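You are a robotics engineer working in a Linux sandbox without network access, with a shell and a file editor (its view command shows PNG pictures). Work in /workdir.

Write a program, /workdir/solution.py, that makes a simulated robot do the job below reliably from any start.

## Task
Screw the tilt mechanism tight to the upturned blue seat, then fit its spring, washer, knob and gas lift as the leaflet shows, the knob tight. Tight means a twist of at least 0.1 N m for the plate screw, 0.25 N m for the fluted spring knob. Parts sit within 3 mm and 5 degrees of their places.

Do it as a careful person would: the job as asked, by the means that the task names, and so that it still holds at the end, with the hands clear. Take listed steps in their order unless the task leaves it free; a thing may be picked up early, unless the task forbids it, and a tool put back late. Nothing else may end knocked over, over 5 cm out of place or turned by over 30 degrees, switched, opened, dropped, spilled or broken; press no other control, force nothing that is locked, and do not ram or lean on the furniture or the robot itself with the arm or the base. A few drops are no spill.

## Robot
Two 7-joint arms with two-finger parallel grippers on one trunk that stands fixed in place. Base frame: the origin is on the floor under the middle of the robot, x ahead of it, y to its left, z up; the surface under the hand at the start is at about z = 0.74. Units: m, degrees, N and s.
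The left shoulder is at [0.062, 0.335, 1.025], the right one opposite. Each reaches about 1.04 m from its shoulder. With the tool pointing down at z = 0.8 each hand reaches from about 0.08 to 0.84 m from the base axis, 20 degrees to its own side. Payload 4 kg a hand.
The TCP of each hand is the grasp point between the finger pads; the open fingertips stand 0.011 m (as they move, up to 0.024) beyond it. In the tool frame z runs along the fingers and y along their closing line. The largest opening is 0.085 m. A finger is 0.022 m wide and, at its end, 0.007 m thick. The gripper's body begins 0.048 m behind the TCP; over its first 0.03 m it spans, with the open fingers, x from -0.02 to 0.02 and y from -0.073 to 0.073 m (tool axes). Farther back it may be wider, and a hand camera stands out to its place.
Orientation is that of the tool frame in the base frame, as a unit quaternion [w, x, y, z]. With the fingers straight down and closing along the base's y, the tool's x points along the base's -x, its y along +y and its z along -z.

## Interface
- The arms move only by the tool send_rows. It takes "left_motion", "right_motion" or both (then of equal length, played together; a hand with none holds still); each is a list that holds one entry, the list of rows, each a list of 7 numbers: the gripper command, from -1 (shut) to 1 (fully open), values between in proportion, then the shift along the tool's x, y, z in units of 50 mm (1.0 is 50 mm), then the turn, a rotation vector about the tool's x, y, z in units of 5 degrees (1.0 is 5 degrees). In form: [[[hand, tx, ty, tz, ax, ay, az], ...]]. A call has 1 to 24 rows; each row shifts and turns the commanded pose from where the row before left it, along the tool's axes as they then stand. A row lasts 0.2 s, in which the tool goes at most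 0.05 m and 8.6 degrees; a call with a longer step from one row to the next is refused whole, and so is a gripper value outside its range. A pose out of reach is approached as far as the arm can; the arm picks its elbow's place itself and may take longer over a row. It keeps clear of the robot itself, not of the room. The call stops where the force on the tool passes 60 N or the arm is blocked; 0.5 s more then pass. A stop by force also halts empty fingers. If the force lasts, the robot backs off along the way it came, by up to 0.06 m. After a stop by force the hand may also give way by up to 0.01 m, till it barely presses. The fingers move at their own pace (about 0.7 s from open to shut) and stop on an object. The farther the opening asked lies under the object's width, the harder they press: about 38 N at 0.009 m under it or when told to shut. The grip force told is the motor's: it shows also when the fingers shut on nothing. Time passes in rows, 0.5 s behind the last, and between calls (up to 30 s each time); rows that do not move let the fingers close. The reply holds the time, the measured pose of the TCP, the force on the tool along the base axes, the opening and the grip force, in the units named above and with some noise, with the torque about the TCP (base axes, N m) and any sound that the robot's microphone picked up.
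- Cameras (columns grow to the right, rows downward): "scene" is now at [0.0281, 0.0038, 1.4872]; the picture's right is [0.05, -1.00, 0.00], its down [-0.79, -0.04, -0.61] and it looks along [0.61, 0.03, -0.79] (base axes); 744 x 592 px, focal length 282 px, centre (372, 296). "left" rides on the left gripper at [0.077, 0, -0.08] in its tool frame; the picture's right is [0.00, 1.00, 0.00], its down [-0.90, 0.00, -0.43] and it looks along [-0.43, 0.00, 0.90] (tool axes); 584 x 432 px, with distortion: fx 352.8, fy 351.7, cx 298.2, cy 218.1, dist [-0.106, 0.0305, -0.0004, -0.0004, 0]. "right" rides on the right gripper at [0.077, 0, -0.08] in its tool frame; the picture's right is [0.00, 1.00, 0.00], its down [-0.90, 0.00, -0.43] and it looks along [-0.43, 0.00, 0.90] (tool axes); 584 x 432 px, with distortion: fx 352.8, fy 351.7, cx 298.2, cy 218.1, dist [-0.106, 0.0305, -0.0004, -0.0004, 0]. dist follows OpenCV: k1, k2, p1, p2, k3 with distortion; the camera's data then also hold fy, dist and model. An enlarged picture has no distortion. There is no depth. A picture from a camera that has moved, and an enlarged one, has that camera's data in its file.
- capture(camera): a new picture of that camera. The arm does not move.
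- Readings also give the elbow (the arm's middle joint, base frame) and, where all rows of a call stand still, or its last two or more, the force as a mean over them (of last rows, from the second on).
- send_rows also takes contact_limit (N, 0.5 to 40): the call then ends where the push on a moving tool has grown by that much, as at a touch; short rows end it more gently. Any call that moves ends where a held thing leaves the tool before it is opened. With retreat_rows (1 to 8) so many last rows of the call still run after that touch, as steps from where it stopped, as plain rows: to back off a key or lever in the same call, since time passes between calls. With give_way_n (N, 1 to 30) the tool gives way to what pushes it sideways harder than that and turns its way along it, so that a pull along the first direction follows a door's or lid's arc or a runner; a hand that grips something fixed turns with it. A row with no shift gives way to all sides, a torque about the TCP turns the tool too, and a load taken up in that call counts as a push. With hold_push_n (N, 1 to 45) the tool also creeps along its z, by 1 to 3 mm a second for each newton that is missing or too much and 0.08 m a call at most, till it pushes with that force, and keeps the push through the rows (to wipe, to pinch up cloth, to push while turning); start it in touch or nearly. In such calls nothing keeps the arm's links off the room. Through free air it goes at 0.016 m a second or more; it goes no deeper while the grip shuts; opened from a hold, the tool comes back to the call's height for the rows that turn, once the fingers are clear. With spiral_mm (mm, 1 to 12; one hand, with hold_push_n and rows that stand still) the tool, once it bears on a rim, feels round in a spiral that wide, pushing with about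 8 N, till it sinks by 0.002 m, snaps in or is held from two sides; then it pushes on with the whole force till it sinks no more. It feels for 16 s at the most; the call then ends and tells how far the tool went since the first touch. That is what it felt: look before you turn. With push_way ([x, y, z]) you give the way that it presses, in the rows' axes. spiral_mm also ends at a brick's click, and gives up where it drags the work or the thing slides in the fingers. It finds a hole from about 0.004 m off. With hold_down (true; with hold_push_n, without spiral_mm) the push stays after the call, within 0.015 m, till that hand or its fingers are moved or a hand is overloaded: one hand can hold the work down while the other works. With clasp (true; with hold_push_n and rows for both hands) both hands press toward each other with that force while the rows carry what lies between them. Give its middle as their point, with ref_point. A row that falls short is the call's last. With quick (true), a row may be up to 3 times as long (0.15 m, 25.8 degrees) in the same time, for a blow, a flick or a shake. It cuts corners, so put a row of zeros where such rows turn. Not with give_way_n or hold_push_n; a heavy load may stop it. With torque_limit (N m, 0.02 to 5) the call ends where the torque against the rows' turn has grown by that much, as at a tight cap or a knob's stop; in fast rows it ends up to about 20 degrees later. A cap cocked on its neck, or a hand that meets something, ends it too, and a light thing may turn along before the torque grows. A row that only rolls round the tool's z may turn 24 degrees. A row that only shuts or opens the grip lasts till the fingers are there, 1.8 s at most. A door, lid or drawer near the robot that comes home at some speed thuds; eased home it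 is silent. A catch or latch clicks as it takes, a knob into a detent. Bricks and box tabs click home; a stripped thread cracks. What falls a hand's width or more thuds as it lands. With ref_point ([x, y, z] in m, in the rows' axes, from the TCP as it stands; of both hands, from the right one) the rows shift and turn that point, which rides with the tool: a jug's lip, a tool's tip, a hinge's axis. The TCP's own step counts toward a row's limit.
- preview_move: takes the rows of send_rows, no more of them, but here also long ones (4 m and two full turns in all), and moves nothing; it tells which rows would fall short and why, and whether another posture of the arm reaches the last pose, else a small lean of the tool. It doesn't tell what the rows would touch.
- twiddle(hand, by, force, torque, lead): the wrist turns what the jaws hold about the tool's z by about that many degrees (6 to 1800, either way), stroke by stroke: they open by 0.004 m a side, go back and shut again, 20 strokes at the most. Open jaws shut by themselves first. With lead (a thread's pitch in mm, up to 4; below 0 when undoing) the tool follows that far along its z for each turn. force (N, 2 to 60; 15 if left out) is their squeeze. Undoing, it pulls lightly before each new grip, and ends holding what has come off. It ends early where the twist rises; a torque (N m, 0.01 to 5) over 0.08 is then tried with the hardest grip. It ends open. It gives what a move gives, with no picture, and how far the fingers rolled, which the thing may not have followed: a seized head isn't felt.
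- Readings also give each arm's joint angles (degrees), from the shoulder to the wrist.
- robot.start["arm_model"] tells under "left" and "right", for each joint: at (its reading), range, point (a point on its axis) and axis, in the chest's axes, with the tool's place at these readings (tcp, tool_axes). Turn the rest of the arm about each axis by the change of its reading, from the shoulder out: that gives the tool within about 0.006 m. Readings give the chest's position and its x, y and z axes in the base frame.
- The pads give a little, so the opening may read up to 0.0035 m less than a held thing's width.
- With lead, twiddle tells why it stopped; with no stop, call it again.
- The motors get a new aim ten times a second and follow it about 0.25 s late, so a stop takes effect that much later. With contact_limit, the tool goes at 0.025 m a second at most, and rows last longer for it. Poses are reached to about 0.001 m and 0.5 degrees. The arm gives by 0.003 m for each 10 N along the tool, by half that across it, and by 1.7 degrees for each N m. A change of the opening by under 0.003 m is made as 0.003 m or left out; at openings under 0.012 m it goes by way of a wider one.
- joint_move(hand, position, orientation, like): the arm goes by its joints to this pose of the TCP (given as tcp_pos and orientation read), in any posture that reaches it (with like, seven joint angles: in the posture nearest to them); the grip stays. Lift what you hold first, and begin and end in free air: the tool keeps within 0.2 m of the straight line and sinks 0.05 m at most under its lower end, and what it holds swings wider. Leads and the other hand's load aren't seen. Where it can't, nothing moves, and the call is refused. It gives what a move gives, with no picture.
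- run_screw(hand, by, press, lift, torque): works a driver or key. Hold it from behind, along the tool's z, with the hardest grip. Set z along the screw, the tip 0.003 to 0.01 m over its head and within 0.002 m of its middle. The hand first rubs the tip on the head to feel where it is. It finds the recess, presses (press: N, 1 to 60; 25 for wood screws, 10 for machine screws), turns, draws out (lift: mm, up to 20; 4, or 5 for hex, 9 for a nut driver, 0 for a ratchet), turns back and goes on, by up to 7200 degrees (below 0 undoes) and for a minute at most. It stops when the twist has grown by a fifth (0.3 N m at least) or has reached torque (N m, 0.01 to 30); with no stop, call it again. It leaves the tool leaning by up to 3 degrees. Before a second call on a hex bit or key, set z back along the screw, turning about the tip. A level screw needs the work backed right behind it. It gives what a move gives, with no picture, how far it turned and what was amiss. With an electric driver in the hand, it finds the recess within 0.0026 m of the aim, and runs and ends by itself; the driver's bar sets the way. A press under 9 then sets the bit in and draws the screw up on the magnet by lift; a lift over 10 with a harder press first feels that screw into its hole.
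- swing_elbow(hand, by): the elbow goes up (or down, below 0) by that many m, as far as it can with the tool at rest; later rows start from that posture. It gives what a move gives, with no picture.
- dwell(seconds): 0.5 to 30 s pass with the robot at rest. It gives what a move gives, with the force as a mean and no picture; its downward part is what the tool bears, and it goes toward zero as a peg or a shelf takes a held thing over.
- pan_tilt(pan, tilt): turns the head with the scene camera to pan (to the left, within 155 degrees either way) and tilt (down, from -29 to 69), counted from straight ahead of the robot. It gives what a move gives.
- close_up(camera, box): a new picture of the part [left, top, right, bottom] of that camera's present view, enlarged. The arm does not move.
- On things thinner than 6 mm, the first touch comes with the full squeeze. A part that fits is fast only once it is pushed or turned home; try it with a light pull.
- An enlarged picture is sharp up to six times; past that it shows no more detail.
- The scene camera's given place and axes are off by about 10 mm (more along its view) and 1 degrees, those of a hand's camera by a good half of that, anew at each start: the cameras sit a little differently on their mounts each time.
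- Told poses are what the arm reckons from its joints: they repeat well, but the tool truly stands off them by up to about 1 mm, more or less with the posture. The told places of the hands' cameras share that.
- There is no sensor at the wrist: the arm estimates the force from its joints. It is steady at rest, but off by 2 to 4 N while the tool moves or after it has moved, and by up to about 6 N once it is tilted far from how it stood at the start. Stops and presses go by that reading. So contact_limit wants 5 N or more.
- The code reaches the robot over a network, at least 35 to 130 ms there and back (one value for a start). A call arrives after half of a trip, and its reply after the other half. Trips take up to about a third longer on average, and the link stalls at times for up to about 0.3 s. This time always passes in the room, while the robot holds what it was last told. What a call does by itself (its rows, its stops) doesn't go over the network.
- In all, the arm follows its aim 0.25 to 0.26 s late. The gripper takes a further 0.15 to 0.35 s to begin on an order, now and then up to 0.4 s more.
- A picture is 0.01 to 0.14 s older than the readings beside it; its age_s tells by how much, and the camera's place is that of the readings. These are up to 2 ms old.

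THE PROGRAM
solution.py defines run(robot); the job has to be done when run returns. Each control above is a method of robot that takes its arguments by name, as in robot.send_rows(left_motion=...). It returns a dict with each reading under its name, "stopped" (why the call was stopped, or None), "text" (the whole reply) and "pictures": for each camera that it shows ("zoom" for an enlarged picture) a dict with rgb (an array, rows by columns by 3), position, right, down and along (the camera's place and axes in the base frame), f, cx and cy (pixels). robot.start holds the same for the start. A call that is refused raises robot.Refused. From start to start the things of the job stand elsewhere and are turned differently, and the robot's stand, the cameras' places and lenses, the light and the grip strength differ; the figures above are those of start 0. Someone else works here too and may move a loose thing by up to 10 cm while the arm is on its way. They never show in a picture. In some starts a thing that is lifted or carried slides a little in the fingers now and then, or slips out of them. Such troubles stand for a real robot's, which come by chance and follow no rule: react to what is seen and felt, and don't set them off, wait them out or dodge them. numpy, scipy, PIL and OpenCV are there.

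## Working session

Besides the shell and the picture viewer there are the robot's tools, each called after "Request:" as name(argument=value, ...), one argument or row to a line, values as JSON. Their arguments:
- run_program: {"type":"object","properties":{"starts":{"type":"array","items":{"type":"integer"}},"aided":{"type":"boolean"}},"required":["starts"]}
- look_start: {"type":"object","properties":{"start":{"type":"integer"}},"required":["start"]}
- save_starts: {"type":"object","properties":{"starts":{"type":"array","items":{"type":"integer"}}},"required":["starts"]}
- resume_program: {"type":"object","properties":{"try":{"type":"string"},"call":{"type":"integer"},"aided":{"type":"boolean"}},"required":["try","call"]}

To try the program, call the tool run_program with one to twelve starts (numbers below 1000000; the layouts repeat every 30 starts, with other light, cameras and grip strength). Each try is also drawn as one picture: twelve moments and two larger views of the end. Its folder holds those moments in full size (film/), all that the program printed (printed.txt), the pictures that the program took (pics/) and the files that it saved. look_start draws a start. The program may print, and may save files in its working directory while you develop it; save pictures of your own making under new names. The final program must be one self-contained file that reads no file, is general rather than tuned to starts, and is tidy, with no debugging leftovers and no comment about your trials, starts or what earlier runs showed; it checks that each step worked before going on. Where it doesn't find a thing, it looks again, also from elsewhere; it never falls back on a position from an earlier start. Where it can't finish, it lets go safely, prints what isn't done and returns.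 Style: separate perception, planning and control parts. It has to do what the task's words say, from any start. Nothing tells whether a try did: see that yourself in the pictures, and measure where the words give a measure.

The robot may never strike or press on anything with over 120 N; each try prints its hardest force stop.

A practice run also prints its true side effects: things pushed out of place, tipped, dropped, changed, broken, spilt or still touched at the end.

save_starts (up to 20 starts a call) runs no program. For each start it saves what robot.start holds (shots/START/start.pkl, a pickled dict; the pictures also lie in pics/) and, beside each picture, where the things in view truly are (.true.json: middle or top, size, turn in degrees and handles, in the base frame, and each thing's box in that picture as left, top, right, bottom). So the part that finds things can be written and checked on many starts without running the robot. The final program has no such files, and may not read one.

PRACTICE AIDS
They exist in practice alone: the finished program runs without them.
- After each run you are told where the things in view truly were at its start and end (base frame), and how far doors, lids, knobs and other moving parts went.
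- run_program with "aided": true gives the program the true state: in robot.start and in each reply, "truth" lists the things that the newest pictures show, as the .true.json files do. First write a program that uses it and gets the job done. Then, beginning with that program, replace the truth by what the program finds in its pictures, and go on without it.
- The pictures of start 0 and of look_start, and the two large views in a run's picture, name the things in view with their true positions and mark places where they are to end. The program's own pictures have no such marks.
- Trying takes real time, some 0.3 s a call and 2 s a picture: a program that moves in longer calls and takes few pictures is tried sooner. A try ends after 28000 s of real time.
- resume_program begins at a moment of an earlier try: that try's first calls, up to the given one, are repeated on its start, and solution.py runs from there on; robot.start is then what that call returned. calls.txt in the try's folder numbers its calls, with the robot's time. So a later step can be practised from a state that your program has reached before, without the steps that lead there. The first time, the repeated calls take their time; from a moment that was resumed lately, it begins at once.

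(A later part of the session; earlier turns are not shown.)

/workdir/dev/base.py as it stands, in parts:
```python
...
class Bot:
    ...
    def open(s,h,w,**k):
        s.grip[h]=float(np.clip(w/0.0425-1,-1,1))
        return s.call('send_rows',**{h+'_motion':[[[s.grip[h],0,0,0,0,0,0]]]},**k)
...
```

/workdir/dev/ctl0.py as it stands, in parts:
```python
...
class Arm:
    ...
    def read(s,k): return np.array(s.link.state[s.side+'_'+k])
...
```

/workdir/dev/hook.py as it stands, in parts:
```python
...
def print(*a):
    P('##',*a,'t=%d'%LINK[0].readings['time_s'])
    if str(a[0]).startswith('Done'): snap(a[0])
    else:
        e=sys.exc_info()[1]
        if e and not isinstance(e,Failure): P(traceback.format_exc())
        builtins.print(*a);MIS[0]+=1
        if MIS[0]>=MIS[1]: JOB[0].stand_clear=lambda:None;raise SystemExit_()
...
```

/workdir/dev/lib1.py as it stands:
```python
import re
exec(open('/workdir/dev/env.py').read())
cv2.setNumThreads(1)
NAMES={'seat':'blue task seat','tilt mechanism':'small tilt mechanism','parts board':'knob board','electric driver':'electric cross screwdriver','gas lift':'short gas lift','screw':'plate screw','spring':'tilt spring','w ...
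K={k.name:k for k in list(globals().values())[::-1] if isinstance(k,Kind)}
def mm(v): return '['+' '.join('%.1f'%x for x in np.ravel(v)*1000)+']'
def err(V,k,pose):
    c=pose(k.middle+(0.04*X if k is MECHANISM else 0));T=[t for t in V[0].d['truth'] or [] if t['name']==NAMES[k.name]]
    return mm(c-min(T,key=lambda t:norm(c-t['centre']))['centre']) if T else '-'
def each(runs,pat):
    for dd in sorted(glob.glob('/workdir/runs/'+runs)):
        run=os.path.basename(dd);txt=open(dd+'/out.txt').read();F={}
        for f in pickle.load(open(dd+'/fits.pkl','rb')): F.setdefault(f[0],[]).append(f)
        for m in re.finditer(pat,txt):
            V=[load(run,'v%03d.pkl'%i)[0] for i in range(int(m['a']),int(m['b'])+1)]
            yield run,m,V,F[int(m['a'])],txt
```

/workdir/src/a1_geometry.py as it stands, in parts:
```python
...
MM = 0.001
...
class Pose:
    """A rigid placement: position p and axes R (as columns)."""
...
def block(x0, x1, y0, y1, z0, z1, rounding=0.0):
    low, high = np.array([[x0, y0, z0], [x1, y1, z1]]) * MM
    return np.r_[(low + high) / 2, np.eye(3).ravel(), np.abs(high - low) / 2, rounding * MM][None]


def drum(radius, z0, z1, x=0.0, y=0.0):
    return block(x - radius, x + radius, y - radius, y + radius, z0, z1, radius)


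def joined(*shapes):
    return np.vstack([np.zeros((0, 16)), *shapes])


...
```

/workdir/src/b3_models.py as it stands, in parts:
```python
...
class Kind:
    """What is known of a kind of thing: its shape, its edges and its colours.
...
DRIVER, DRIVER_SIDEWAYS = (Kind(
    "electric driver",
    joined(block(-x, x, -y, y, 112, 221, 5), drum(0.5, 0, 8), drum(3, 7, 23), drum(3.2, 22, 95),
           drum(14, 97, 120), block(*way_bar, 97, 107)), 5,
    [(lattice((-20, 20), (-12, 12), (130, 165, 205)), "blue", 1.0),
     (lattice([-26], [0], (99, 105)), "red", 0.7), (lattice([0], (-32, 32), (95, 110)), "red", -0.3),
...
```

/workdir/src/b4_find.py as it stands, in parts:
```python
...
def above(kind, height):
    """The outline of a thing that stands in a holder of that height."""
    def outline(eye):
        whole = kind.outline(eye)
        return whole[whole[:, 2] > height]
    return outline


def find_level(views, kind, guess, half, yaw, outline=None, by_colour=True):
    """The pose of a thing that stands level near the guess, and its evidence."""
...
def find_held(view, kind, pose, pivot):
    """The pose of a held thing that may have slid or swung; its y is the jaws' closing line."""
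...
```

View /workdir/pics/s.png

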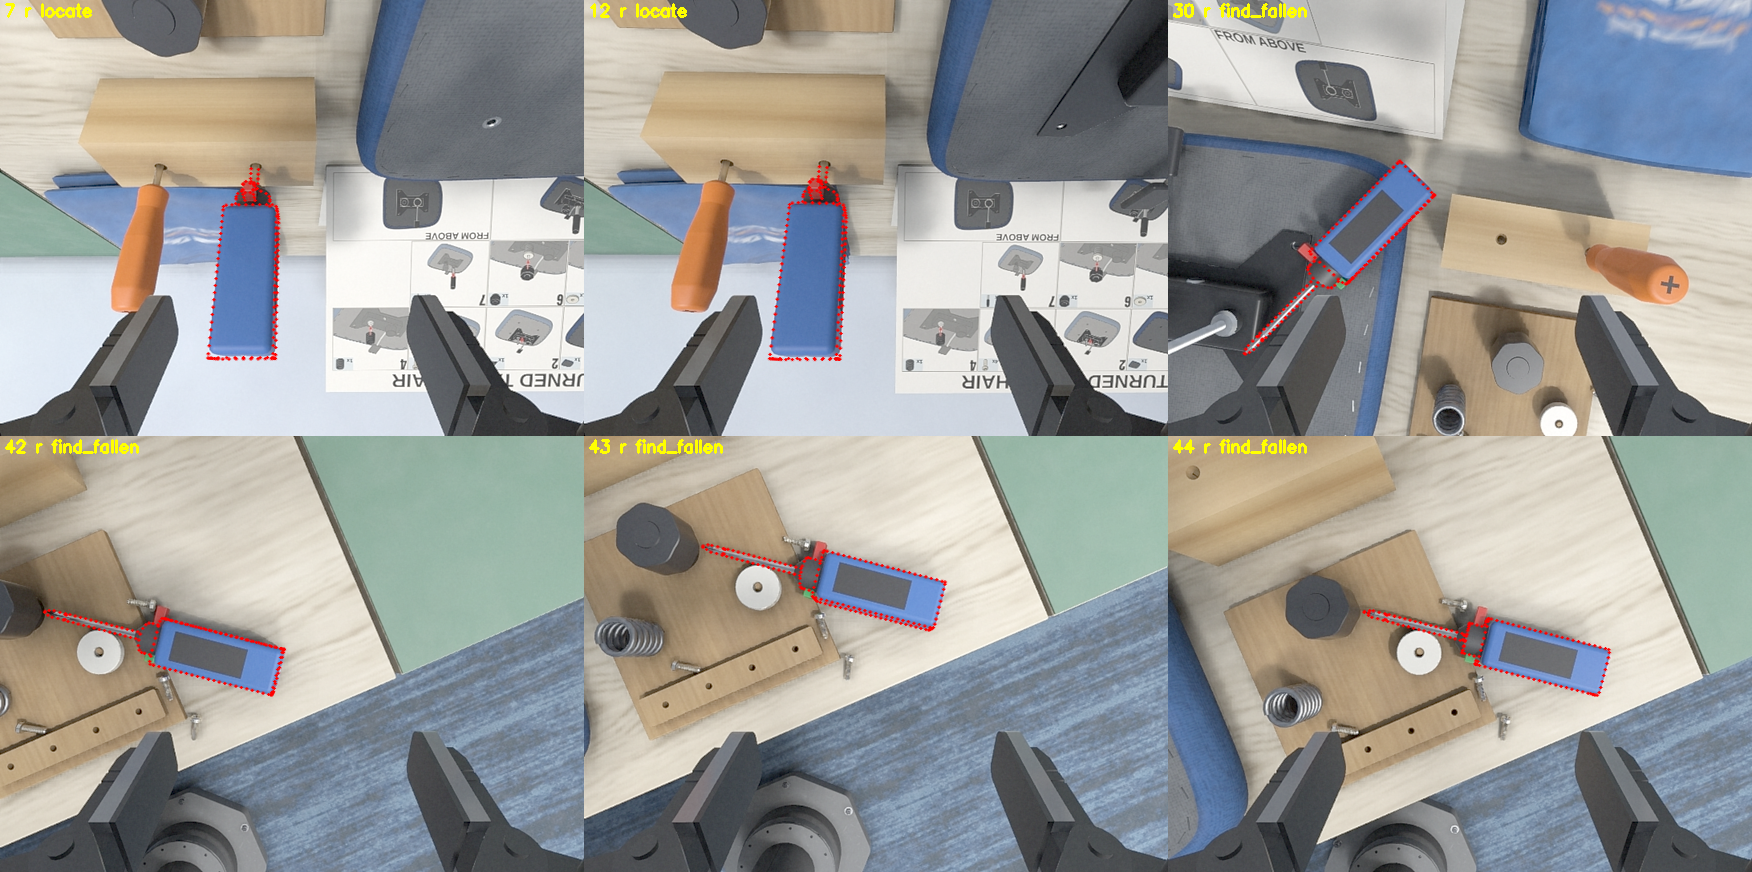

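```bash
cd /workdir && cat src/a2_shapes.py; sed -n 1,255p src/b1_view.py | grep -n "def solid_edges" -A45; cat dev/hook.py | head -150
```

```text
# ======================================================================================
# The hand and the things, as shapes
# ======================================================================================

TABLE = 0.74
WIDEST, PAD_LENGTH = 0.085, 0.0375
MOUNT = Pose([0.077, 0, -0.079], spin(rotvec([[0, -0.903, -0.43], [1, 0, 0], [0, -0.43, 0.903]])))


def pad_rear(opening):
    """Where the pads begin along the tool's z; they swing forward as the jaws shut."""
    return np.interp(opening, [0.0, 0.012, 0.027, 0.042, 0.057, 0.072, 0.085],
                     [-0.0130, -0.0131, -0.0138, -0.0152, -0.0176, -0.0215, -0.0265])


def finger_shapes(opening):
    """The pads, and the links behind them, in the tool frame."""
    gap, rear = opening / 2 / MM, pad_rear(opening) / MM
    wide = 45 + 28 * opening / WIDEST
    pads = [block(-11, 11, s * gap, s * (gap + 6.6), rear, rear + 37.5) for s in (1, -1)]
    links = [solid for s in (1, -1) for solid in (
        block(-8, 8, s * (gap + 5), s * (gap + 11), rear, rear + 20),
        block(-14, 14, s * (gap + 1), s * (gap + 22), rear - 22, rear),
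        block(-20, 20, s * gap * 0.6, s * wide, -85, -40))]
    return joined(*pads), joined(*links, block(-20, 20, -30, 30, -95, -48))


HAND_BODY = joined(drum(38, -175, -90), drum(48, -370, -175), block(-55, -30, -20, 20, -122, -80),
                   block(37, 98, -15, 15, -118, -80), block(37, 85, -46, 46, -175, -140))
174:def solid_edges(solid, eye, spacing):
175-    """The rims and contour lines of one upright solid, hidden ones included."""
176-    middle, half, rounding = solid[:3], solid[12:15], solid[15]
177-    low, high = middle[2] - half[2], middle[2] + half[2]
178-    signs = np.array([[1, 1, 0], [-1, 1, 0], [-1, -1, 0], [1, -1, 0]])
179-    corners = middle + signs * (half - rounding)
180-    parts = [flanks(corner, rounding, low, high, eye, round(2 * half[2] / spacing))
181-             for corner in np.unique(corners.round(6), axis=0)]
182-    for z, k in itertools.product((low, high), range(4)):
183-        a, b = level(corners[k - 1], z), level(corners[k], z)
184-        out = rounding * heading(90 * k)
185-        parts.append(ring(b, rounding, round(rounding * np.pi / 2 / spacing), 0, 90 * k, 90))
186-        if norm(b - a) > spacing / 2:
187-            parts.append(line(a + out, b + out, round(norm(b - a) / spacing)))
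188-    return np.vstack(parts)
189-
190-
191-def placed(outline, pose):
192-    return np.hstack([pose(outline[:, :3]), outline[:, 3:6] @ pose.R.T, outline[:, 6:] @ pose.R.T])
193-
194-
195-def trace(view, outline):
196-    """An outline in the picture: places, normals toward the lighter side, and which are signed."""
197-    points = outline[..., :3]
198-    uv = view.project(points)
199-    tangent = view.project(points + 1e-4 * outline[..., 3:6]) - uv
200-    normal = tangent[..., ::-1] * [1, -1] / np.maximum(norm(tangent), 1e-9)[..., None]
201-    side = ((view.project(points + 1e-4 * outline[..., 6:]) - uv) * normal).sum(-1)
202-    return uv, normal * np.where(side < 0, -1, 1)[..., None], outline[..., 6:].any(-1)
203-
204-
205-def support(view, outline, blur, full=0.25):
206-    """From 0 to 1, how well the picture's edges bear out outlines (any leading shape)."""
207-    return np.tanh(view.contrast(*trace(view, outline), blur) / full).mean(-1)
208-
209-
210-def nearest_edges(view, outline, reach, full=0.25):
211-    """For each sample the clearest edge within reach (pixels): place, normal and weight."""
212-    uv, normal, signed = trace(view, outline)
213-    steps = np.linspace(-reach, reach, 2 * int(min(max(reach * 1.5, 4), 12)) + 1)
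214-    places = uv[:, None] + steps[:, None] * normal[:, None]
215-    profile = view.contrast(places, normal[:, None], signed[:, None], reach / 5)
216-    peaks = (profile[:, 1:-1] >= profile[:, :-2]) & (profile[:, 1:-1] > profile[:, 2:])
217-    merit = peaks * np.sqrt(profile[:, 1:-1]) * np.exp(-0.5 * (steps[1:-1] / reach) ** 2)
218-    best = merit.argmax(1) + 1
219-    a, b, c = (profile[np.arange(len(uv)), best + k] for k in (-1, 0, 1))

# ---------------- dev hook ----------------
import pickle,time,traceback,sys,os,builtins
np.set_printoptions(precision=4,suppress=True,linewidth=200);cv2.setNumThreads(1)
TRACE=open('trace.txt','w');OUT=open('out.txt','w');NV=[0];LINK=[None];JOB=[None];TR={}
def P(*a): builtins.print('%d'%getattr(LINK[0],'n',0),*a,file=OUT,flush=True)
def print(*a):
    P('##',*a,'t=%d'%LINK[0].readings['time_s'])
    if str(a[0]).startswith('Done'): snap(a[0])
    else:
        e=sys.exc_info()[1]
        if e and not isinstance(e,Failure): P(traceback.format_exc())
        builtins.print(*a);MIS[0]+=1
        if MIS[0]>=MIS[1]: JOB[0].stand_clear=lambda:None;raise SystemExit_()
class SystemExit_(Exception): pass
MIS=[0,9]
def mm(v): return '['+' '.join('%.1f'%x for x in np.ravel(v)*1000)+']'
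def extra(o):
    return [l[:160] for l in o['text'].split('\n') if l.strip() and not l.startswith(('time_s','left_','right_','chest','head pan','left joints','right joints'))]
_call=Link.call
def call(s,control,**k):
    LINK[0]=s;s.n=getattr(s,'n',0)+1
    try: o=_call(s,control,**k)
    except Failure as e: P('  refused',str(e)[:60],'like' in k and (np.round(s.readings[k['hand']+'_joint angles']).astype(int),np.round(k['like']).astype(int)));raise
    if 'left_tcp_pos' in o:
        h=k.get('hand') or ('left' if 'left_motion' in k else 'right')
        builtins.print(s.n,'%.1f'%o['time_s'],control,h[0],len(k.get(h+'_motion',[[]])[0]),{a:b for a,b in k.items() if not a.endswith('motion') and a not in('like','orientation','position','hand','push_way')} or '',mm(o[h+'_tcp_pos']),'F',o[h+'_contact_force'],'T',o[h+'_wrist_torque'],'op',mm(o[h+'_opening']),str(o['stopped'] or '')[:40],file=TRACE,flush=True)
    if o.get('truth'):
        s.truth=o['truth']
    if control=='preview_move':
        if 'would fall short' in str(o): P('  preview',str(o['text'])[:150].replace('\n',' '))
    elif control not in('close_up','capture'):
        e=[x for x in extra(o) if 'heard' in x or 'stop' not in x.lower()[:12]]
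        if control=='joint_move': P('  joint_move',k['hand'],np.round(o[k['hand']+'_joint angles']).astype(int))
        if (o['stopped'] and not 'contact_limit' in k) or any('heard' in x for x in e) or (o['stopped'] and 'left the' in o['stopped']): P('  ',control,str(o['stopped'])[:150],[x for x in e if 'heard' in x])
    return o
Link.call=call
NAMES={'seat':'blue task seat','tilt mechanism':'small tilt mechanism','parts board':'knob board','electric driver':'electric cross screwdriver','gas lift':'short gas lift','screw':'plate screw','spring':'tilt spring','washer':'spring washer','knob':'fluted spring knob'}
def true(name): return [t for t in getattr(LINK[0],'truth',None) or [] if t['name']==NAMES.get(name,name)]
def vs(kind,pose):
    c=pose(kind.middle+(0.04*X if kind is MECHANISM else 0));T=true(kind.name)
    if not T: return 'no truth'
    t=min(T,key=lambda t:norm(c-t['centre']));return 'err %s tilt %.0f/%s'%(mm(c-t['centre']),pose.tilt,t.get('tilt'))
def keep(view,tag,**k):
    NV[0]+=1;s=LINK[0];view.name=NV[0]
    pickle.dump(dict(png=cv2.imencode('.png',view.rgb.astype(np.uint8))[1],f=view.f,cx=view.centre[0]+.5,cy=view.centre[1]+.5,p=view.pose.p,R=view.pose.R,tag=tag,n=s.n,truth=getattr(s,'truth',None),
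      readings={a:b for a,b in s.readings.items() if a not in('pictures','truth','text','arm_model')},**k),open(f'v{NV[0]:03d}.pkl','wb'))
    return view
_look=Arm.look
def look(s,point=None,half=0.05):
    f=sys._getframe(1)
    while f.f_code.co_name in('_shoot','<listcomp>','survey','try_survey','wrapped'): f=f.f_back
    return keep(_look(s,point,half),s.side[0]+' '+f.f_code.co_name,mount=(s.mount.p,s.mount.R),point=point)
Arm.look=look
def spy(owner,name,after=None,before=None):
    f=owner[name] if isinstance(owner,dict) else getattr(owner,name)
    def wrapped(*a,**k):
        if before: before(*a,**k)
        r=f(*a,**k)
        if after: after(r,*a,**k)
        return r
    if isinstance(owner,dict): owner[name]=wrapped
    else: setattr(owner,name,wrapped)
G=globals();FITS=[]
def vn(views): return 'v%d-%d'%(views[0].name,views[-1].name)
def fit(views,outline,pose,guess=None):
    for v in views: FITS.append((v.name,placed(outline(pose.inverse()(v.eye)),pose)[:,:3].astype(np.float32),guess and (guess.p,guess.R),(pose.p,pose.R)))
    pickle.dump(FITS,open('fits.pkl','wb'))
def pitch_of(t): return round(np.degrees(np.arcsin(-t.R[2,0])))
spy(G,'find_mount',lambda r,*a:P('mount',mm(r[0].p-MOUNT.p),'%.2f'%r[1]))
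spy(G,'find_level',lambda r,V,k,g,h,y,o=None,**kw:(fit(V,o or k.outline,r[0],g),P('level',k.name,vn(V),mm(r[0].p),'%.1f'%r[0].yaw,'q %.2f'%r[1],vs(k,r[0]))))
spy(G,'find_round',lambda r,V,k,m,*a,**kw:(fit(V,k.outline,r[0],Pose(m)),P('round',k.name,vn(V),mm(r[0](k.middle)),'from',mm(m-r[0](k.middle)),'q %.2f'%r[1],vs(k,r[0]))))
spy(G,'find_near',lambda r,V,o,p,*a:P(' near: no views') if not V else (fit(V,o,r[0],p),P(' near',sys._getframe(2).f_code.co_name,vn(V),mm(r[0].p-p.p),'q %.2f'%r[1])))
spy(G,'find_held',lambda r,v,k,p,pv:HUSH[0] or (fit([v],k.outline,r[0],p),P(' held',k.name,vn([v]),'foot',mm(r[0].p-p.p),'turn %.1f'%angle(r[0].axis,p.axis),'q %.2f'%r[1],vs(k,r[0]))))
spy(G,'plan_fitting',lambda r,*a:r[0] and P('plan',r[0].side,r[0].thing.kind.name,mm(r[0].thing.middle),'final' if r[1] else 'rest','cost %.1f'%r[0].cost,pitch_of(r[0].take),pitch_of(r[0].leave),'w',mm(r[0].grip.width)))
spy(Worker,'take',lambda r,s,t,g,tool:P(' took',t.kind.name,'op',mm(s.arm.opening),'off',mm(s.arm.pose.p-tool.p),'F',s.arm.force))
LOW={}
spy(Worker,'lower',lambda r,s,z,*a:LOW.update(n=LOW['n']+1) if 'n' in LOW else P('  lower to',mm(z),'foot',mm(s.foot),'F',s.arm.force))
spy(Worker,'insert',lambda r,s,m,d,e,h,*a:P('  insert',r,'taps',TAPS.pop('n',0),TAPS.pop('z',''),'foot-mouth',mm(s.foot-m)),lambda s,m,*a:TAPS.update(n=0,z='',m=m,w=s))
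TAPS={}
spy(Arm,'feel',lambda r,s,o,l=6,v=0:TAPS.update(n=TAPS['n']+1,z=TAPS['z']+' %.1f'%((TAPS['w'].foot-TAPS['m'])[2]*1000)) if 'n' in TAPS and v==0.004 else 0)
spy(Job,'measure',lambda r,s,t,*o:P('measure',t.kind.name,'v%d'%NV[0],mm(t.pose.p),'%.2f'%t.pose.yaw,vs(t.kind,t.pose)))
spy(Job,'screw_height',lambda r,s,V,i:P('screw',i,r[0] and mm(r[0]),'askew',mm(r[1])))
spy(G,'find_flat',lambda r,V,g,o,f=None:(fit(V,o,r[0],g),P(' flat',vn(V),mm(r[0].p-g.p),'%.2f'%(r[0].yaw-g.yaw),'q %.2f'%r[1])))
spy(G,'find_weave',lambda r,b,s,V,m:P(' weave',r and (mm(r.p-s.p),'miss',mm(((r.inverse()@m)(HOLES)-HOLES)[:,:2]))))
spy(Worker,'set_down',lambda r,s,*a:P('  set down, lowerings',LOW.pop('n',0)),lambda *a:LOW.update(n=0))
spy(Job,'proud',lambda r,s,t,f:P('inspect',t.kind.name,mm(r),vs(t.kind,t.pose)))
spy(Worker,'drive',lambda r,s,h:P('  drive',r,'seat',[(t['centre'],t['yaw']) for t in true('seat')]))
spy(Worker,'reseat',lambda r,s,t,f,rise:P('  reseat (upright) rise',rise))
SI=open('sight.txt','w')
def _si(r,V,k,*a):
    if k in LOOSE_PARTS or k in FALLEN.values():
        for p,sc in r:
            T=true(k.name);builtins.print(k.name,vn(V),'%.3f'%sc,'%.0f'%(1e3*min([norm((p(k.middle)-t['centre'])[:2]) for t in T],default=1)),mm(p.p),file=SI,flush=True)
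spy(G,'likely_poses',_si)
def tip_err(pose):
    T=[t for t in getattr(LINK[0],'truth',None) or [] if t['name']=='electric cross screwdriver shaft']
    return 'tip err %s axis err %.1f'%(mm(pose.p-T[0]['pivot']),angle(pose.axis,T[0]['axis'])) if T else ''
spy(G,'find_bit',lambda r,V,k,p,pv:(fit(V,k.outline,r,p),P(' bit',vn(V),mm(r.p-p.p),tip_err(r))))
HUSH=[0]
spy(G,'find_slid',lambda r,v,k,p,pv:(HUSH.__setitem__(0,0),P(' slid',k.name,vn([v]),'foot',mm(r[0].p-p.p),'turn %.1f'%angle(r[0].axis,p.axis),'q %.2f'%r[1])),lambda *a:HUSH.__setitem__(0,1))
spy(G,'find_lying',lambda r,V,k,b,w:(fit(V,k.outline,r[0]),P('lying',k.name,vn(V),mm(r[0](BODY)),'from',mm(b-r[0](BODY)),'way %.0f/%.0f'%(bearing(r[0].axis),w),'q %.2f'%r[1],vs(k,r[0]),tip_err(r[0]) if k is FALLEN_DRIVER else '')))
spy(Worker,'wind',lambda r,s,*a:P('  wind',r))
spy(Job,'__init__',lambda r,s,robot:(JOB.__setitem__(0,s),LINK.__setitem__(0,s.link)))
def snap(tag):
    j=JOB[0];K={k.name:k for k in list(globals().values())[::-1] if isinstance(k,Kind)};I=j.world.things.index
    pickle.dump(dict(n=j.link.n,things=[(t.kind.name,t.pose.p,t.pose.R,t.sure,t.fitted,t.moves) for t in j.world.things],fixtures=j.world.fixtures,screws={i:I(t) for i,t in j.screws.items()},
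        arms={s:(w.arm.mount.p,w.arm.mount.R,w.parked,w.arm.asked) for s,w in j.workers.items()},left=LEFT[0]),open('snap%d.pkl'%j.link.n,'wb'))
LEFT=[None];RESUME=None
_steps=Job.steps
def steps(j):
    S=_steps(j)
    if RESUME:
        d=pickle.load(open(RESUME[0],'rb'));K={k.name:k for k in list(globals().values())[::-1] if isinstance(k,Kind)}
        for n,p,R,a,b,c in d['things']: t=j.world.add(K[n],Pose(p,R));t.sure,t.fitted,t.moves=a,b or (n=='tilt mechanism' and RESUME[1]>1),c
        j.tray=Pose([j.world.things[0].pose.p[0]-.08,j.world.things[0].pose.p[1]+.333,BOARD_TOP]);j.seat,j.mechanism,j.lift,j.board,j.driver=j.world.things[:5];j.world.fixtures=d['fixtures'];j.screws={i:j.world.things[k] for i,k in d['screws'].items()}
        for s,(p,R,pk,ask) in d['arms'].items(): w=j.workers[s];w.arm.mount=Pose(p,R);w.parked=pk;w.arm.asked=ask
        S=S[RESUME[1]:];j.link.n=d['n']
    return S[:STOP[0]]
STOP=[None];Job.steps=steps
_run=run
def run(robot):
    try: _run(robot)
    except SystemExit_: pass
    except Exception: P(traceback.format_exc());raise
```

```bash
cd /workdir && cat dev/env.py; cat src/c2_world.py; cat src/d_control.py
```

```text
import pickle,sys,glob,json,os,time
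for _f in sorted(glob.glob('/workdir/src/[a-c]*.py')): exec(compile(open(_f).read(),_f,'exec'))
np.set_printoptions(precision=4,suppress=True,linewidth=170)
def toolpose(o,h,z=None):
    w,x,y,zz=o[h+'_orientation']; T=Pose(o[h+'_tcp_pos'],Rotation.from_quat([x,y,zz,w]).as_matrix())
    if z is not None: T=Pose(T.p,camera_pose(z).R@MOUNT.R.T)
    return T
def draw(view,outline=None,col=(255,0,0),im=None,gamma=0.6,r=1):
    if im is None: im=np.ascontiguousarray((255*(view.rgb/255.)**gamma).astype(np.uint8))
    if outline is not None:
        for u,v in view.project(np.atleast_2d(outline)[:,:3]):
            if abs(u)<5000 and abs(v)<5000: cv2.circle(im,(int(round(u*8)),int(round(v*8))),8*r,col,-1,cv2.LINE_AA,3)
    return im
def show(ims,cols=3,w=584,name='s'):
    ims=[cv2.resize(i,(w,int(i.shape[0]*w/i.shape[1])),interpolation=cv2.INTER_AREA) for i in ims];h=max(i.shape[0] for i in ims)
    W=np.zeros((h*((len(ims)+cols-1)//cols),w*cols,3),np.uint8)
    for k,i in enumerate(ims): W[k//cols*h:k//cols*h+i.shape[0],k%cols*w:k%cols*w+w]=i if i.ndim==3 else i[...,None]
    cv2.imwrite(f'/workdir/pics/{name}.png',W[...,::-1])
def label(im,t): cv2.putText(im,str(t),(4,16),0,0.55,(255,255,0),2); return im
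def load(run,pat='v*.pkl'):
    out=[]
    for f in sorted(glob.glob((glob.glob(f'/workdir/runs/{run}')+glob.glob(f'/workdir/runs/{run}*'))[0]+'/'+pat)):
        d=pickle.load(open(f,'rb'))
        if 'png' in d: d['rgb']=cv2.imdecode(d['png'],1)
        v=View(d,Pose(d['p'],d['R'])).without(fingers_of(d));v.d=d;v.name=os.path.basename(f)[1:4];out.append(v)
    return out
def sheet(V,cols=4,w=480,gamma=0.7): show([label(draw(v,gamma=gamma),v.name+' '+v.d['tag']) for v in V],cols,w)

def fingers_of(d):
    if d.get('mount') is None: return ()
    T=Pose(d['p'],d['R'])@Pose(*d['mount']).inverse();r=d['readings']
    side=min(('left','right'),key=lambda h:norm(T.p-r[h+'_tcp_pos']))
    d['tool']=T;d['side']=side;d['opening']=r[side+'_opening']
    return moved(joined(*finger_shapes(r[side+'_opening'])),T)
def truth_of(run): return pickle.load(open(f'/workdir/runs/{run}/truth.pkl','rb'))


class World:
    """The things that have been found, and what stands round them."""

    def __init__(self):
        self.things = []
        self.fixtures = {"table": block(250, 1400, -1200, 1200, 0, TABLE / MM)}

    def add(self, kind, pose):
        self.things.append(Thing(kind, pose))
        return self.things[-1]

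    def surround(self, thing):
        self.fixtures[thing.kind.name] = moved(SURROUNDINGS[thing.kind], thing.pose)

    def all(self, kind):
        return [thing for thing in self.things if thing.kind is kind]

    def obstacles(self, *ignored):
        return joined(*self.fixtures.values(), *(t.shape for t in self.things if t not in ignored))

    def screens(self, decoys=True):
        """What is known and might be mistaken for a small part."""
        parts = [moved(DECOYS, thing.pose) for thing in self.all(MECHANISM) if decoys]
        parts += [thing.shape for thing in self.things if (thing.sure or thing.fitted)
                  and (thing.kind in LOOSE_PARTS or decoys and thing.kind in HOLDERS)]
        return grown(joined(*parts), 1.5 * MM if decoys else 0.5 * MM)

    def shift_work(self, change):
        """Moves the seat and all that is fitted to it."""
        for thing in self.things:
            if thing.fitted:
                thing.pose = change @ thing.pose

    def ground(self, points):
        """The height of whatever a small thing would rest on."""
        firm = (SEAT, MECHANISM, PARTS_BOARD)
        return height_at(self.obstacles(*(t for t in self.things if t.kind not in firm)), points)

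    def free_spots(self, thing, site, count=3):
        """Level places on or round the seat or the parts board with nothing near, the roomiest first."""
        site, (middle, half_x, half_y) = self.all(site)[0].pose, SPARE_ROOM[site]
        spots = site(grid(np.array(middle), half_x, half_y, 0.015).reshape(-1, 3))
        spots[:, 2] = self.ground(spots)
        rim = spots[:, None] + np.array(circle(min(thing.kind.radius, 0.035) + 0.02, 0, 12))
        spots = spots[np.ptp(self.ground(rim), axis=1) < MM]
        space = sum(np.minimum(distance(self.obstacles(thing), spots + height * UP), height)
                    for height in (0.03, 0.06, 0.1))
        chosen = []
        for spot in spots[np.argsort(0.05 * norm(spots - site.p) - space)]:
            if len(chosen) < count and all(norm(spot - other) > 0.05 for other in chosen):
                chosen.append(spot)
        return chosen


@functools.cache
def hand_cloud(opening):
    """Points on the hand in the tool frame, each with the gap that it should keep."""
    pads, links = finger_shapes(opening)
    parts = [(pads, 4, 0.0), (links, 8, 2.0), (HAND_BODY[1:2], 25, 10.0),
             (np.delete(HAND_BODY, 1, 0), 14, 6.0)]
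    return np.vstack([np.insert(skin(shape, spacing * MM), 3, gap * MM, 1)
                      for shape, spacing, gap in parts])


def laden_cloud(opening, kind=None, held=None):
    """The hand's points together with those of what it holds."""
    cloud = hand_cloud(round(opening, 3))
    return cloud if kind is None else np.vstack([cloud, np.insert(held(kind.skin), 3, 0, 1)])


def room(obstacles, cloud, pose):
    """The gap that a cloud has to spare at the pose, up to 30 mm."""
    points = pose(cloud[:, :3])
    extent = np.einsum("nij,nj->ni", np.abs(obstacles[:, 3:12].reshape(-1, 3, 3)),
                       obstacles[:, 12:15]) + 0.04
    near = ((obstacles[:, :3] + extent > points.min(0))
            & (obstacles[:, :3] - extent < points.max(0))).all(1)
    return min(float((distance(obstacles[near], points) - cloud[:, 3]).min()), 0.03)


def in_sight(camera, points):
    """Whether the points lie well within a hand camera's picture."""
    local = camera.inverse()(points)
    return (np.abs(local[:, :2]) < local[:, 2:] * [0.68, 0.5]).all()


def between(poses, spacing, degrees):
    """Poses along straight moves through the given ones, those included."""
    yield poses[0]
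    for a, b in zip(poses, poses[1:]):
        count = int((np.array(a.gap(b)) / (spacing, degrees)).max()) + 1
        yield from (a.toward(b, (k + 1) / count) for k in range(count))


def twist(a, b):
    """The turn about the vertical that brings the axes of a nearest to those of b."""
    change = b.R @ a.R.T
    return bearing([change[0, 0] + change[1, 1], change[1, 0] - change[0, 1]])


def straightened(tool):
    """The same tool pose with the fingers straight down."""
    return Pose(tool.p, tool_axes(twist(Pose(R=tool_axes(0, 0)), tool), 0))


def sweep(points, a, b, degrees):
    """Poses along the points that go from a's axes to b's by that turn about the vertical."""
    lengths = np.r_[0, np.cumsum(norm(np.diff(points, axis=0)) + 1e-6)]
    corners = lengths / lengths[-1]
    shares = np.unique(np.r_[corners, np.linspace(0, 1, int(abs(degrees) / 40) + 2)].round(4))
    unturned = Pose(b.p, turn(UP, -degrees) @ b.R)
    return [Pose([np.interp(share, corners, coordinate) for coordinate in np.transpose(points)],
                 turn(UP, share * degrees) @ a.toward(unturned, share).R) for share in shares]


def routes(obstacles, cloud, start, goal):
    """Ways from start to goal that rise, cross as low as is clear and come down."""
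    short = twist(start, goal)
    turns = [short] + [short - 360 * np.sign(short)] * int(abs(short) > 60)
    near = norm(start.p - goal.p) < 0.07 and abs(short) < 20
    heights = min(start.p[2], goal.p[2]) + np.arange(0, 0.45, 0.02)
    for degrees, clearance in itertools.product(turns, [0.004] if near else [0.022, 0.009]):
        for z, back in itertools.product(heights, (None, 0.0, 0.035)):
            points = [level(pose.p, max(pose.p[2], z)) for pose in (start, goal)]
            if back is not None:
                x = min(start.p[0], goal.p[0]) - back
                points[1:1] = [np.array([x, *point[1:]]) for point in points]
            crossing = sweep(points, start, goal, degrees)
            if all(room(obstacles, cloud, pose) >= clearance for pose in between(crossing, 0.02, 8)):
                yield crossing + [goal]
                break


class Reach:
    """What one arm can do."""

    ENOUGH = 7.0

    def __init__(self, kinematics):
        self.kinematics = kinematics

    def strain(self, pose):
        """Nought where the arm reaches easily, 1 at the ends of its range."""
        stretch = self.kinematics.stretch(pose)
        return max((stretch - 0.62) / 0.1, (0.36 - stretch) / 0.1, 0.0)

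    def follows(self, posture, poses):
        return self.kinematics.follow(posture, poses)[1][0] > self.ENOUGH

    def postures_for(self, poses, near=None):
        """Unlike postures at the first pose from which the arm can go through all, best first."""
        if max(self.strain(pose) for pose in poses) > 1:
            return []
        postures = self.kinematics.postures(poses[0])
        postures = postures[self.kinematics.comfort(postures) > self.ENOUGH]
        if len(postures) == 0:
            return []
        comfort = self.kinematics.follow(postures, poses)[1]
        change = 0 if near is None else np.degrees(np.abs(postures - near).max(1))
        wrist_flipped = postures[:, 5] < 0
        chosen = []
        for k in np.argsort(change / 40 + 12 * wrist_flipped - np.minimum(comfort, 25)):
            if comfort[k] > self.ENOUGH and all(np.abs(postures[k] - q).max() > 1 for q in chosen):
                chosen.append(postures[k])
        return chosen[:4]

    def attains(self, pose, rise):
        """Whether the arm can come from high up to over the pose, and down to it."""
        return bool(self.postures_for([self.transit(pose), pose.shifted(rise * UP), pose]))

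    def toward(self, point):
        return bearing(point - self.kinematics.shoulder)

    def transit(self, pose, height=1.11):
        """The same axes high over everything, where the arm may change its posture."""
        wrist = self.kinematics.shoulder + 0.42 * heading(self.toward(pose.p))
        return Pose(level(wrist + self.kinematics.hand_length * pose.axis, height), pose.R)

    def halts(self, start, goal):
        """Tool poses, each with its posture, in small steps from one posture to another."""
        count = int(np.degrees(np.abs(goal - start).max()) / 28) + 1
        postures = np.linspace(start, goal, count + 1)[1:]
        return list(zip(map(Pose, *self.kinematics.forward(postures)[:2]), postures))

    def glimpses(self, obstacles, cloud, mount, carried, points, tool):
        """Two tool poses near the given one from which the points are seen past what is carried."""
        away = -unit(level(tool.R @ mount.p, 0))
        options = itertools.product((0, 0.015, 0.03, 0.045, 0.06, -0.02, -0.04, -0.06),
                                    (0, 0.015, 0.03, 0.05),
                                    ((20, -20), (12, -12), (35, 5), (-35, -5), (32, -32),
                                     (46, -46), (75, 42), (-75, -42)))
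        for back, up, sides in sorted(options, key=lambda o: abs(o[0]) + 1.2 * o[1]
                                      + MM * norm(np.subtract(o[2], (20, -20)))):
            poses = [tool.shifted(back * away + up * UP + side * MM * tool.R[:, 1]) for side in sides]
            if all(in_sight(pose @ mount, points) and self.strain(pose) < 1
                   and room(obstacles, cloud, pose) > 0.003
                   and not hidden(joined(obstacles, moved(carried, pose)), points, pose(mount.p)).any()
                   for pose in poses):
                return poses
        return []

    def stands(self, obstacles, screens, cloud, mount, point, size, least, offsets, pitches):
        """Tool poses from which the camera sees the point, at offsets (sideways, back) in m."""
        options = itertools.product(enumerate(pitches), (0, 30, -30, 60, -60, 100, -100, 180),
                                    (0.0, 0.03, 0.06, 0.1))
        for (_, pitch), yaw, more in sorted(
                options, key=lambda o: o[0][0] * 0.6 + abs(o[1]) / 50 + o[2] / 0.035):
            yaw += self.toward(point) + 180 * (pitches[0] < 0)
            axes = tool_axes(yaw, pitch)
            middle = Pose(point - axes @ mount(UP * (least + more)), axes)
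            poses = [middle.shifted(side * axes[:, 1] + back * heading(yaw)) for side, back in offsets]
            eyes = [(pose @ mount).p for pose in poses]
            if (max(self.strain(pose) for pose in poses) < 1
                    and all(room(obstacles, cloud, pose) > 0.012 for pose in between(poses, 0.03, 9))
                    and not any(hidden(screens, point[None] + size * unit(eye - point), eye)[0]
                                for eye in eyes)
                    and self.postures_for(poses)):
                return poses
        raise Failure("there is no place to look from")


# ======================================================================================
# Control
# ======================================================================================

ROW_SHIFT, ROW_TURN, MOST_ROWS = 0.05, 5.0, 24
HAND_PICTURE = dict(f=352.0, centre=np.array([298.0, 218.0]), size=np.array([584, 432]))


class Link:
    """The robot together with its newest readings."""

    def __init__(self, robot):
        self.robot = robot
        self.readings = robot.start

    def call(self, control, **arguments):
        try:
            reply = getattr(self.robot, control)(**arguments)
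        except self.robot.Refused as refusal:
            raise Failure(f"{control} was refused: {refusal}") from refusal
        if "left_tcp_pos" in reply:
            self.readings = reply
        return reply

    def close_up(self, camera, box):
        return self.call("close_up", camera=camera, box=[int(v) for v in box])["pictures"]["zoom"]

    def overview(self, corners):
        """The scene camera's view of the space between the corners."""
        picture = self.call("capture", camera="scene")["pictures"]["scene"]
        view = View(picture, camera_pose(picture))
        uv = view.project(corners).clip(0, view.size)
        picture = self.close_up("scene", np.r_[uv.min(0), uv.max(0)])
        return View(picture, camera_pose(picture))


class Arm:
    """One arm with its jaws and its camera."""

    def __init__(self, link, side, model):
        self.link, self.side = link, side
        chest = Pose(link.readings["chest position"], np.array(link.readings["chest axes"]).T)
        self.kinematics = Kinematics(model, chest)
        self.asked = self.opening
        self.mount = MOUNT

    def read(self, name):
        return np.array(self.link.readings[f"{self.side}_{name}"], float)

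    @property
    def pose(self):
        axes = Rotation.from_quat(np.roll(self.read("orientation"), -1)).as_matrix()
        return Pose(self.read("tcp_pos"), axes)

    @property
    def posture(self):
        return np.radians(self.read("joint angles"))[None]

    @property
    def opening(self):
        return float(self.read("opening"))

    @property
    def force(self):
        return self.read("contact_force")

    # ---- Moving ----

    def row(self, step=Pose()):
        jaws = float(np.clip(2 * self.asked / WIDEST - 1, -1, 1))
        return [jaws, *(step.p / ROW_SHIFT).tolist(),
                *(np.degrees(rotvec(step.R)) / ROW_TURN).tolist()]

    def rows(self, poses, pace):
        """Rows along straight lines through the poses, at a share of the top speed."""
        rows, start = [], self.pose
        for goal in poses:
            distance, degrees = start.gap(goal)
            count = int(max(distance / 0.048, degrees / 8.2) / pace) + 1
            marks = [start.toward(goal, k / count) for k in range(count + 1)]
            rows += [self.row(a.inverse() @ b) for a, b in zip(marks, marks[1:])]
            start = goal
        return rows

    def send(self, rows, **options):
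        for first in range(0, len(rows), MOST_ROWS):
            motion = {f"{self.side}_motion": [rows[first:first + MOST_ROWS]]}
            reply = self.link.call("send_rows", **motion, **options)
            if reply["stopped"]:
                break
        return reply

    def move(self, *poses, pace=0.8, within=2 * MM, **options):
        """Goes through the poses and ends at rest on the last."""
        borne = self.force[2]
        for _ in range(3):
            stop = self.send(self.rows(poses, pace) + [self.row()], **options)["stopped"]
            if stop:
                raise Failure(f"the {self.side} arm was stopped: {stop}")
            poses = poses[-1:]
            distance, degrees = self.pose.gap(poses[0])
            if distance < within and degrees < max(0.5, within / MM):
                return
            resting = self.force[2] - borne > 9 and self.pose.p[2] > poses[0].p[2] + MM
            if distance > 0.03 or degrees > 10 or resting:
                break
        if distance > max(within, 2 * MM) or degrees > 2:
            raise Failure(f"the {self.side} arm fell short by {distance / MM:.0f} mm")

    def can_follow(self, poses):
        """Whether the robot itself finds straight moves through the poses within reach."""
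        marks = [self.pose, *poses][:MOST_ROWS + 1]
        rows = [self.row(a.inverse() @ b) for a, b in zip(marks, marks[1:])]
        try:
            reply = self.link.call("preview_move", **{f"{self.side}_motion": [rows]})
        except Failure:
            return False
        return "would fall short" not in str(reply)

    def shift(self, offset, **options):
        self.move(self.pose.shifted(offset), **options)

    def feel(self, offset, limit=6.0, speed=0.01):
        """Creeps by the offset; tells whether a touch ended it."""
        rows = self.rows([self.pose.shifted(offset)], speed * 0.2 / 0.048)
        return bool(self.send(rows, contact_limit=limit)["stopped"])

    def press(self, force, seconds, way=-UP, **options):
        """Pushes with that force along a way given in base axes."""
        return self.send([self.row()] * max(1, round(seconds / 0.2)), hold_push_n=force,
                         push_way=(self.pose.R.T @ way).tolist(), **options)

    def jaws(self, opening):
        self.asked = float(np.clip(opening, 0.0, WIDEST))
        self.send([self.row()])
        return self.opening

    def swing_to(self, pose, posture):
        """Changes the arm's posture; tells whether the robot found a way to do so."""
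        quaternion = np.roll(Rotation.from_matrix(pose.R).as_quat(), 1)
        try:
            reply = self.link.call("joint_move", hand=self.side, position=pose.p.tolist(),
                                   orientation=quaternion.tolist(), like=np.degrees(posture).tolist())
        except Failure:
            return False
        if reply["stopped"]:
            raise Failure(f"the {self.side} arm was stopped: {reply['stopped']}")
        return True

    # ---- Looking ----

    def calibrate(self):
        """Finds where the camera sits from pictures of the pads at known openings."""
        pictures, openings = [], []
        for opening, box in PAD_PICTURES:
            if abs(opening - self.opening) > 2 * MM:
                self.jaws(opening)
            pictures.append(self.link.close_up(self.side, box))
            openings.append(self.opening)
        mount, share = find_mount(pictures, openings)
        if share > 0.55:
            self.mount = mount
        return share > 0.55

    def look(self, point=None, half=0.05):
        """A view of the surroundings of the point, or all that the camera sees."""
        size = HAND_PICTURE["size"]
        middle, reach = size / 2, size / 2
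        if point is not None:
            local = (self.pose @ self.mount).inverse()(point)
            scale = HAND_PICTURE["f"] / max(local[2], 0.03)
            reach = size / 2 * np.clip(2 * scale * half / size[1], 1 / 6, 1)
            middle = np.clip(HAND_PICTURE["centre"] + scale * local[:2], reach, size - reach)
        picture = self.link.close_up(self.side, np.r_[middle - reach, middle + reach].round())
        tool = Pose(self.pose.p, camera_pose(picture).R @ MOUNT.R.T)
        fingers = grown(joined(*finger_shapes(self.opening)), 0.5 * MM)
        return View(picture, tool @ self.mount).without(moved(fingers, tool))
```

```bash
cd /workdir && cat > /tmp/t1.py <<'E'
exec(open('/workdir/dev/lib1.py').read())
def mk(x,y,lo=112,hi=221,r=5):
    return Kind("electric driver",joined(block(-x, x, -y, y, lo, hi, r), drum(0.5, 0, 8), drum(3, 7, 23), drum(3.2, 22, 95),drum(14, 97, 120), block(-27, 17, -4, 4, 97, 107)), 5,[(p/MM,f,w) for p,f,w in DRIVER.marks],bit_edges,width=42)
S=[]
for run,m,V,F,txt in each('04[46]*',r'level electric driver v(?P<a>\d+)-(?P<b>\d+) \S+ \S+ \S+ \S+ q (?P<q>0.[5-9])'):
    T=[t for t in V[0].d['truth'] if t['name']=='electric cross screwdriver shaft']
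    if T: S.append((V,Pose(*F[0][3]),np.array(T[0]['pivot'])))
print(len(S))
for a in [(17,21),(21,21),(21,21,114,219),(21,21,114,220,7),(20,21,113,220,6),(21,21,115,219,5),(21,21,116,218,5)]:
    k=mk(*a);E=[];Q=[]
    for V,g,t in S[:30]:
        p,q=find_level(V,k,g,0.006,2,above(k,0.066),by_colour=False);E.append((p.p-t)[:2]*1000);Q.append(q)
    print(a,np.mean(E,0).round(2),np.std(E,0).round(2),np.round([np.mean(Q),np.min(Q)],3))
E
time python3 /tmp/t1.py
```

```text
32
(17, 21) [-1.63 -0.6 ] [0.88 0.57] [0.664 0.641]
(21, 21) [0.9 0. ] [0.9  0.57] [0.652 0.626]
(21, 21, 114, 219) [0.68 0.02] [1.17 0.56] [0.68  0.664]
(21, 21, 114, 220, 7) [-0.37 -0.25] [0.62 0.46] [0.681 0.665]
(20, 21, 113, 220, 6) [-0.61 -0.3 ] [0.69 0.46] [0.678 0.66 ]
(21, 21, 115, 219, 5) [0.25 0.02] [1.57 0.52] [0.681 0.665]
(21, 21, 116, 218, 5) [-0.23 -0.04] [1.77 0.5 ] [0.671 0.627]
real	0m52.601s
user	0m49.785s
sys	0m2.832s
```

```bash
cd /workdir && cat > /tmp/t2.py <<'E'
exec(open('/workdir/dev/lib1.py').read())
def mk(x,y,lo=112,hi=221,r=5):
    return Kind("electric driver",joined(block(-x, x, -y, y, lo, hi, r), drum(0.5, 0, 8), drum(3, 7, 23), drum(3.2, 22, 95),drum(14, 97, 120), block(-27, 17, -4, 4, 97, 107)), 5,[(p/MM,f,w) for p,f,w in DRIVER.marks],bit_edges,width=42)
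S=[]
for run,m,V,F,txt in each('044*',r'held electric driver v(?P<a>\d+)-(?P<b>\d+) '):
    T=[t for t in V[0].d['truth'] if t['name']=='electric cross screwdriver shaft']
    if T: S.append((V,Pose(*F[0][2]),np.array(T[0]['pivot'])))
print(len(S))
for a in [(17,21),(21,21,114,220,7),(21,21,116,220,7),(21,21,118,220,7)]:
    k=mk(*a);E=[];Q=[]
    for V,g,t in S[::2]:
        p,q=find_held(V[0],k,g,np.array([0,0,0.132]));E.append(g.R.T@(p.p-t)*1000);Q.append(q)
    print(a,np.median(E,0).round(2),np.percentile(np.abs(E-np.median(E,0)),80,axis=0).round(2),np.round([np.mean(Q),np.min(Q)],3))
E
time python3 /tmp/t2.py
```

```text
84
(17, 21) [0.92 0.09 0.52] [10.06  1.02  1.56] [0.626 0.32 ]
(21, 21, 114, 220, 7) [1.13 0.07 0.58] [10.58  0.97  1.22] [0.64  0.316]
(21, 21, 116, 220, 7) [1.08 0.04 0.43] [10.63  0.91  1.47] [0.623 0.316]
(21, 21, 118, 220, 7) [1.15 0.06 0.29] [10.4   0.99  1.66] [0.605 0.322]
real	0m28.164s
user	0m27.041s
sys	0m1.172s
```

```bash
cd /workdir && for k in "tilt mechanism" screw "electric driver" spring washer knob "gas lift"; do echo "$k: takes $(cat runs/03[4-9]*/out.txt runs/04[0-4]*/out.txt 2>/dev/null | grep -c " took $k ")"; done; for d in runs/03[4-9]* runs/04[0-4]*; do [ -f $d/out.txt ] && awk -v d=$(basename $d) '/ took /{k=$3" "$4} /left the (tool|fingers)|thud/{print d,k,$1,substr($0,index($0,$2),70)}' $d/out.txt; done | head -60
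```

```text
tilt mechanism: takes 129
screw: takes 343
electric driver: takes 30
spring: takes 27
washer: takes 23
knob: takes 23
gas lift: takes 24
034_start25 gas lift 1014 send_rows stopped in row 8 (left hand): the held thing left the tool; 
034_start25 gas lift 1014 ## Mishap: the left arm was stopped: stopped in row 8 (left hand): the
034_start28 screw op 1157 send_rows None ['heard: thud, thud']
039_start16 screw op 1351 send_rows stopped in row 3 (left hand): the held thing left the tool; 
039_start16 screw op 1351 ## Mishap: the left arm was stopped: stopped in row 3 (left hand): the
039_start16 screw op 1388 send_rows stopped in row 2 (right hand): the held thing left the tool;
039_start16 screw op 1388 ## Mishap: the right arm was stopped: stopped in row 2 (right hand): t
044_start24 electric driver 2167 send_rows stopped in row 5 (right hand): the held thing left the tool;
044_start24 electric driver 2167 ## Mishap: the right arm was stopped: stopped in row 5 (right hand): t
044_start27 screw op 667 joint_move stopped (right hand): the held thing left the tool; the com
044_start27 screw op 667 ## Mishap: the right arm was stopped: stopped (right hand): the held t
```

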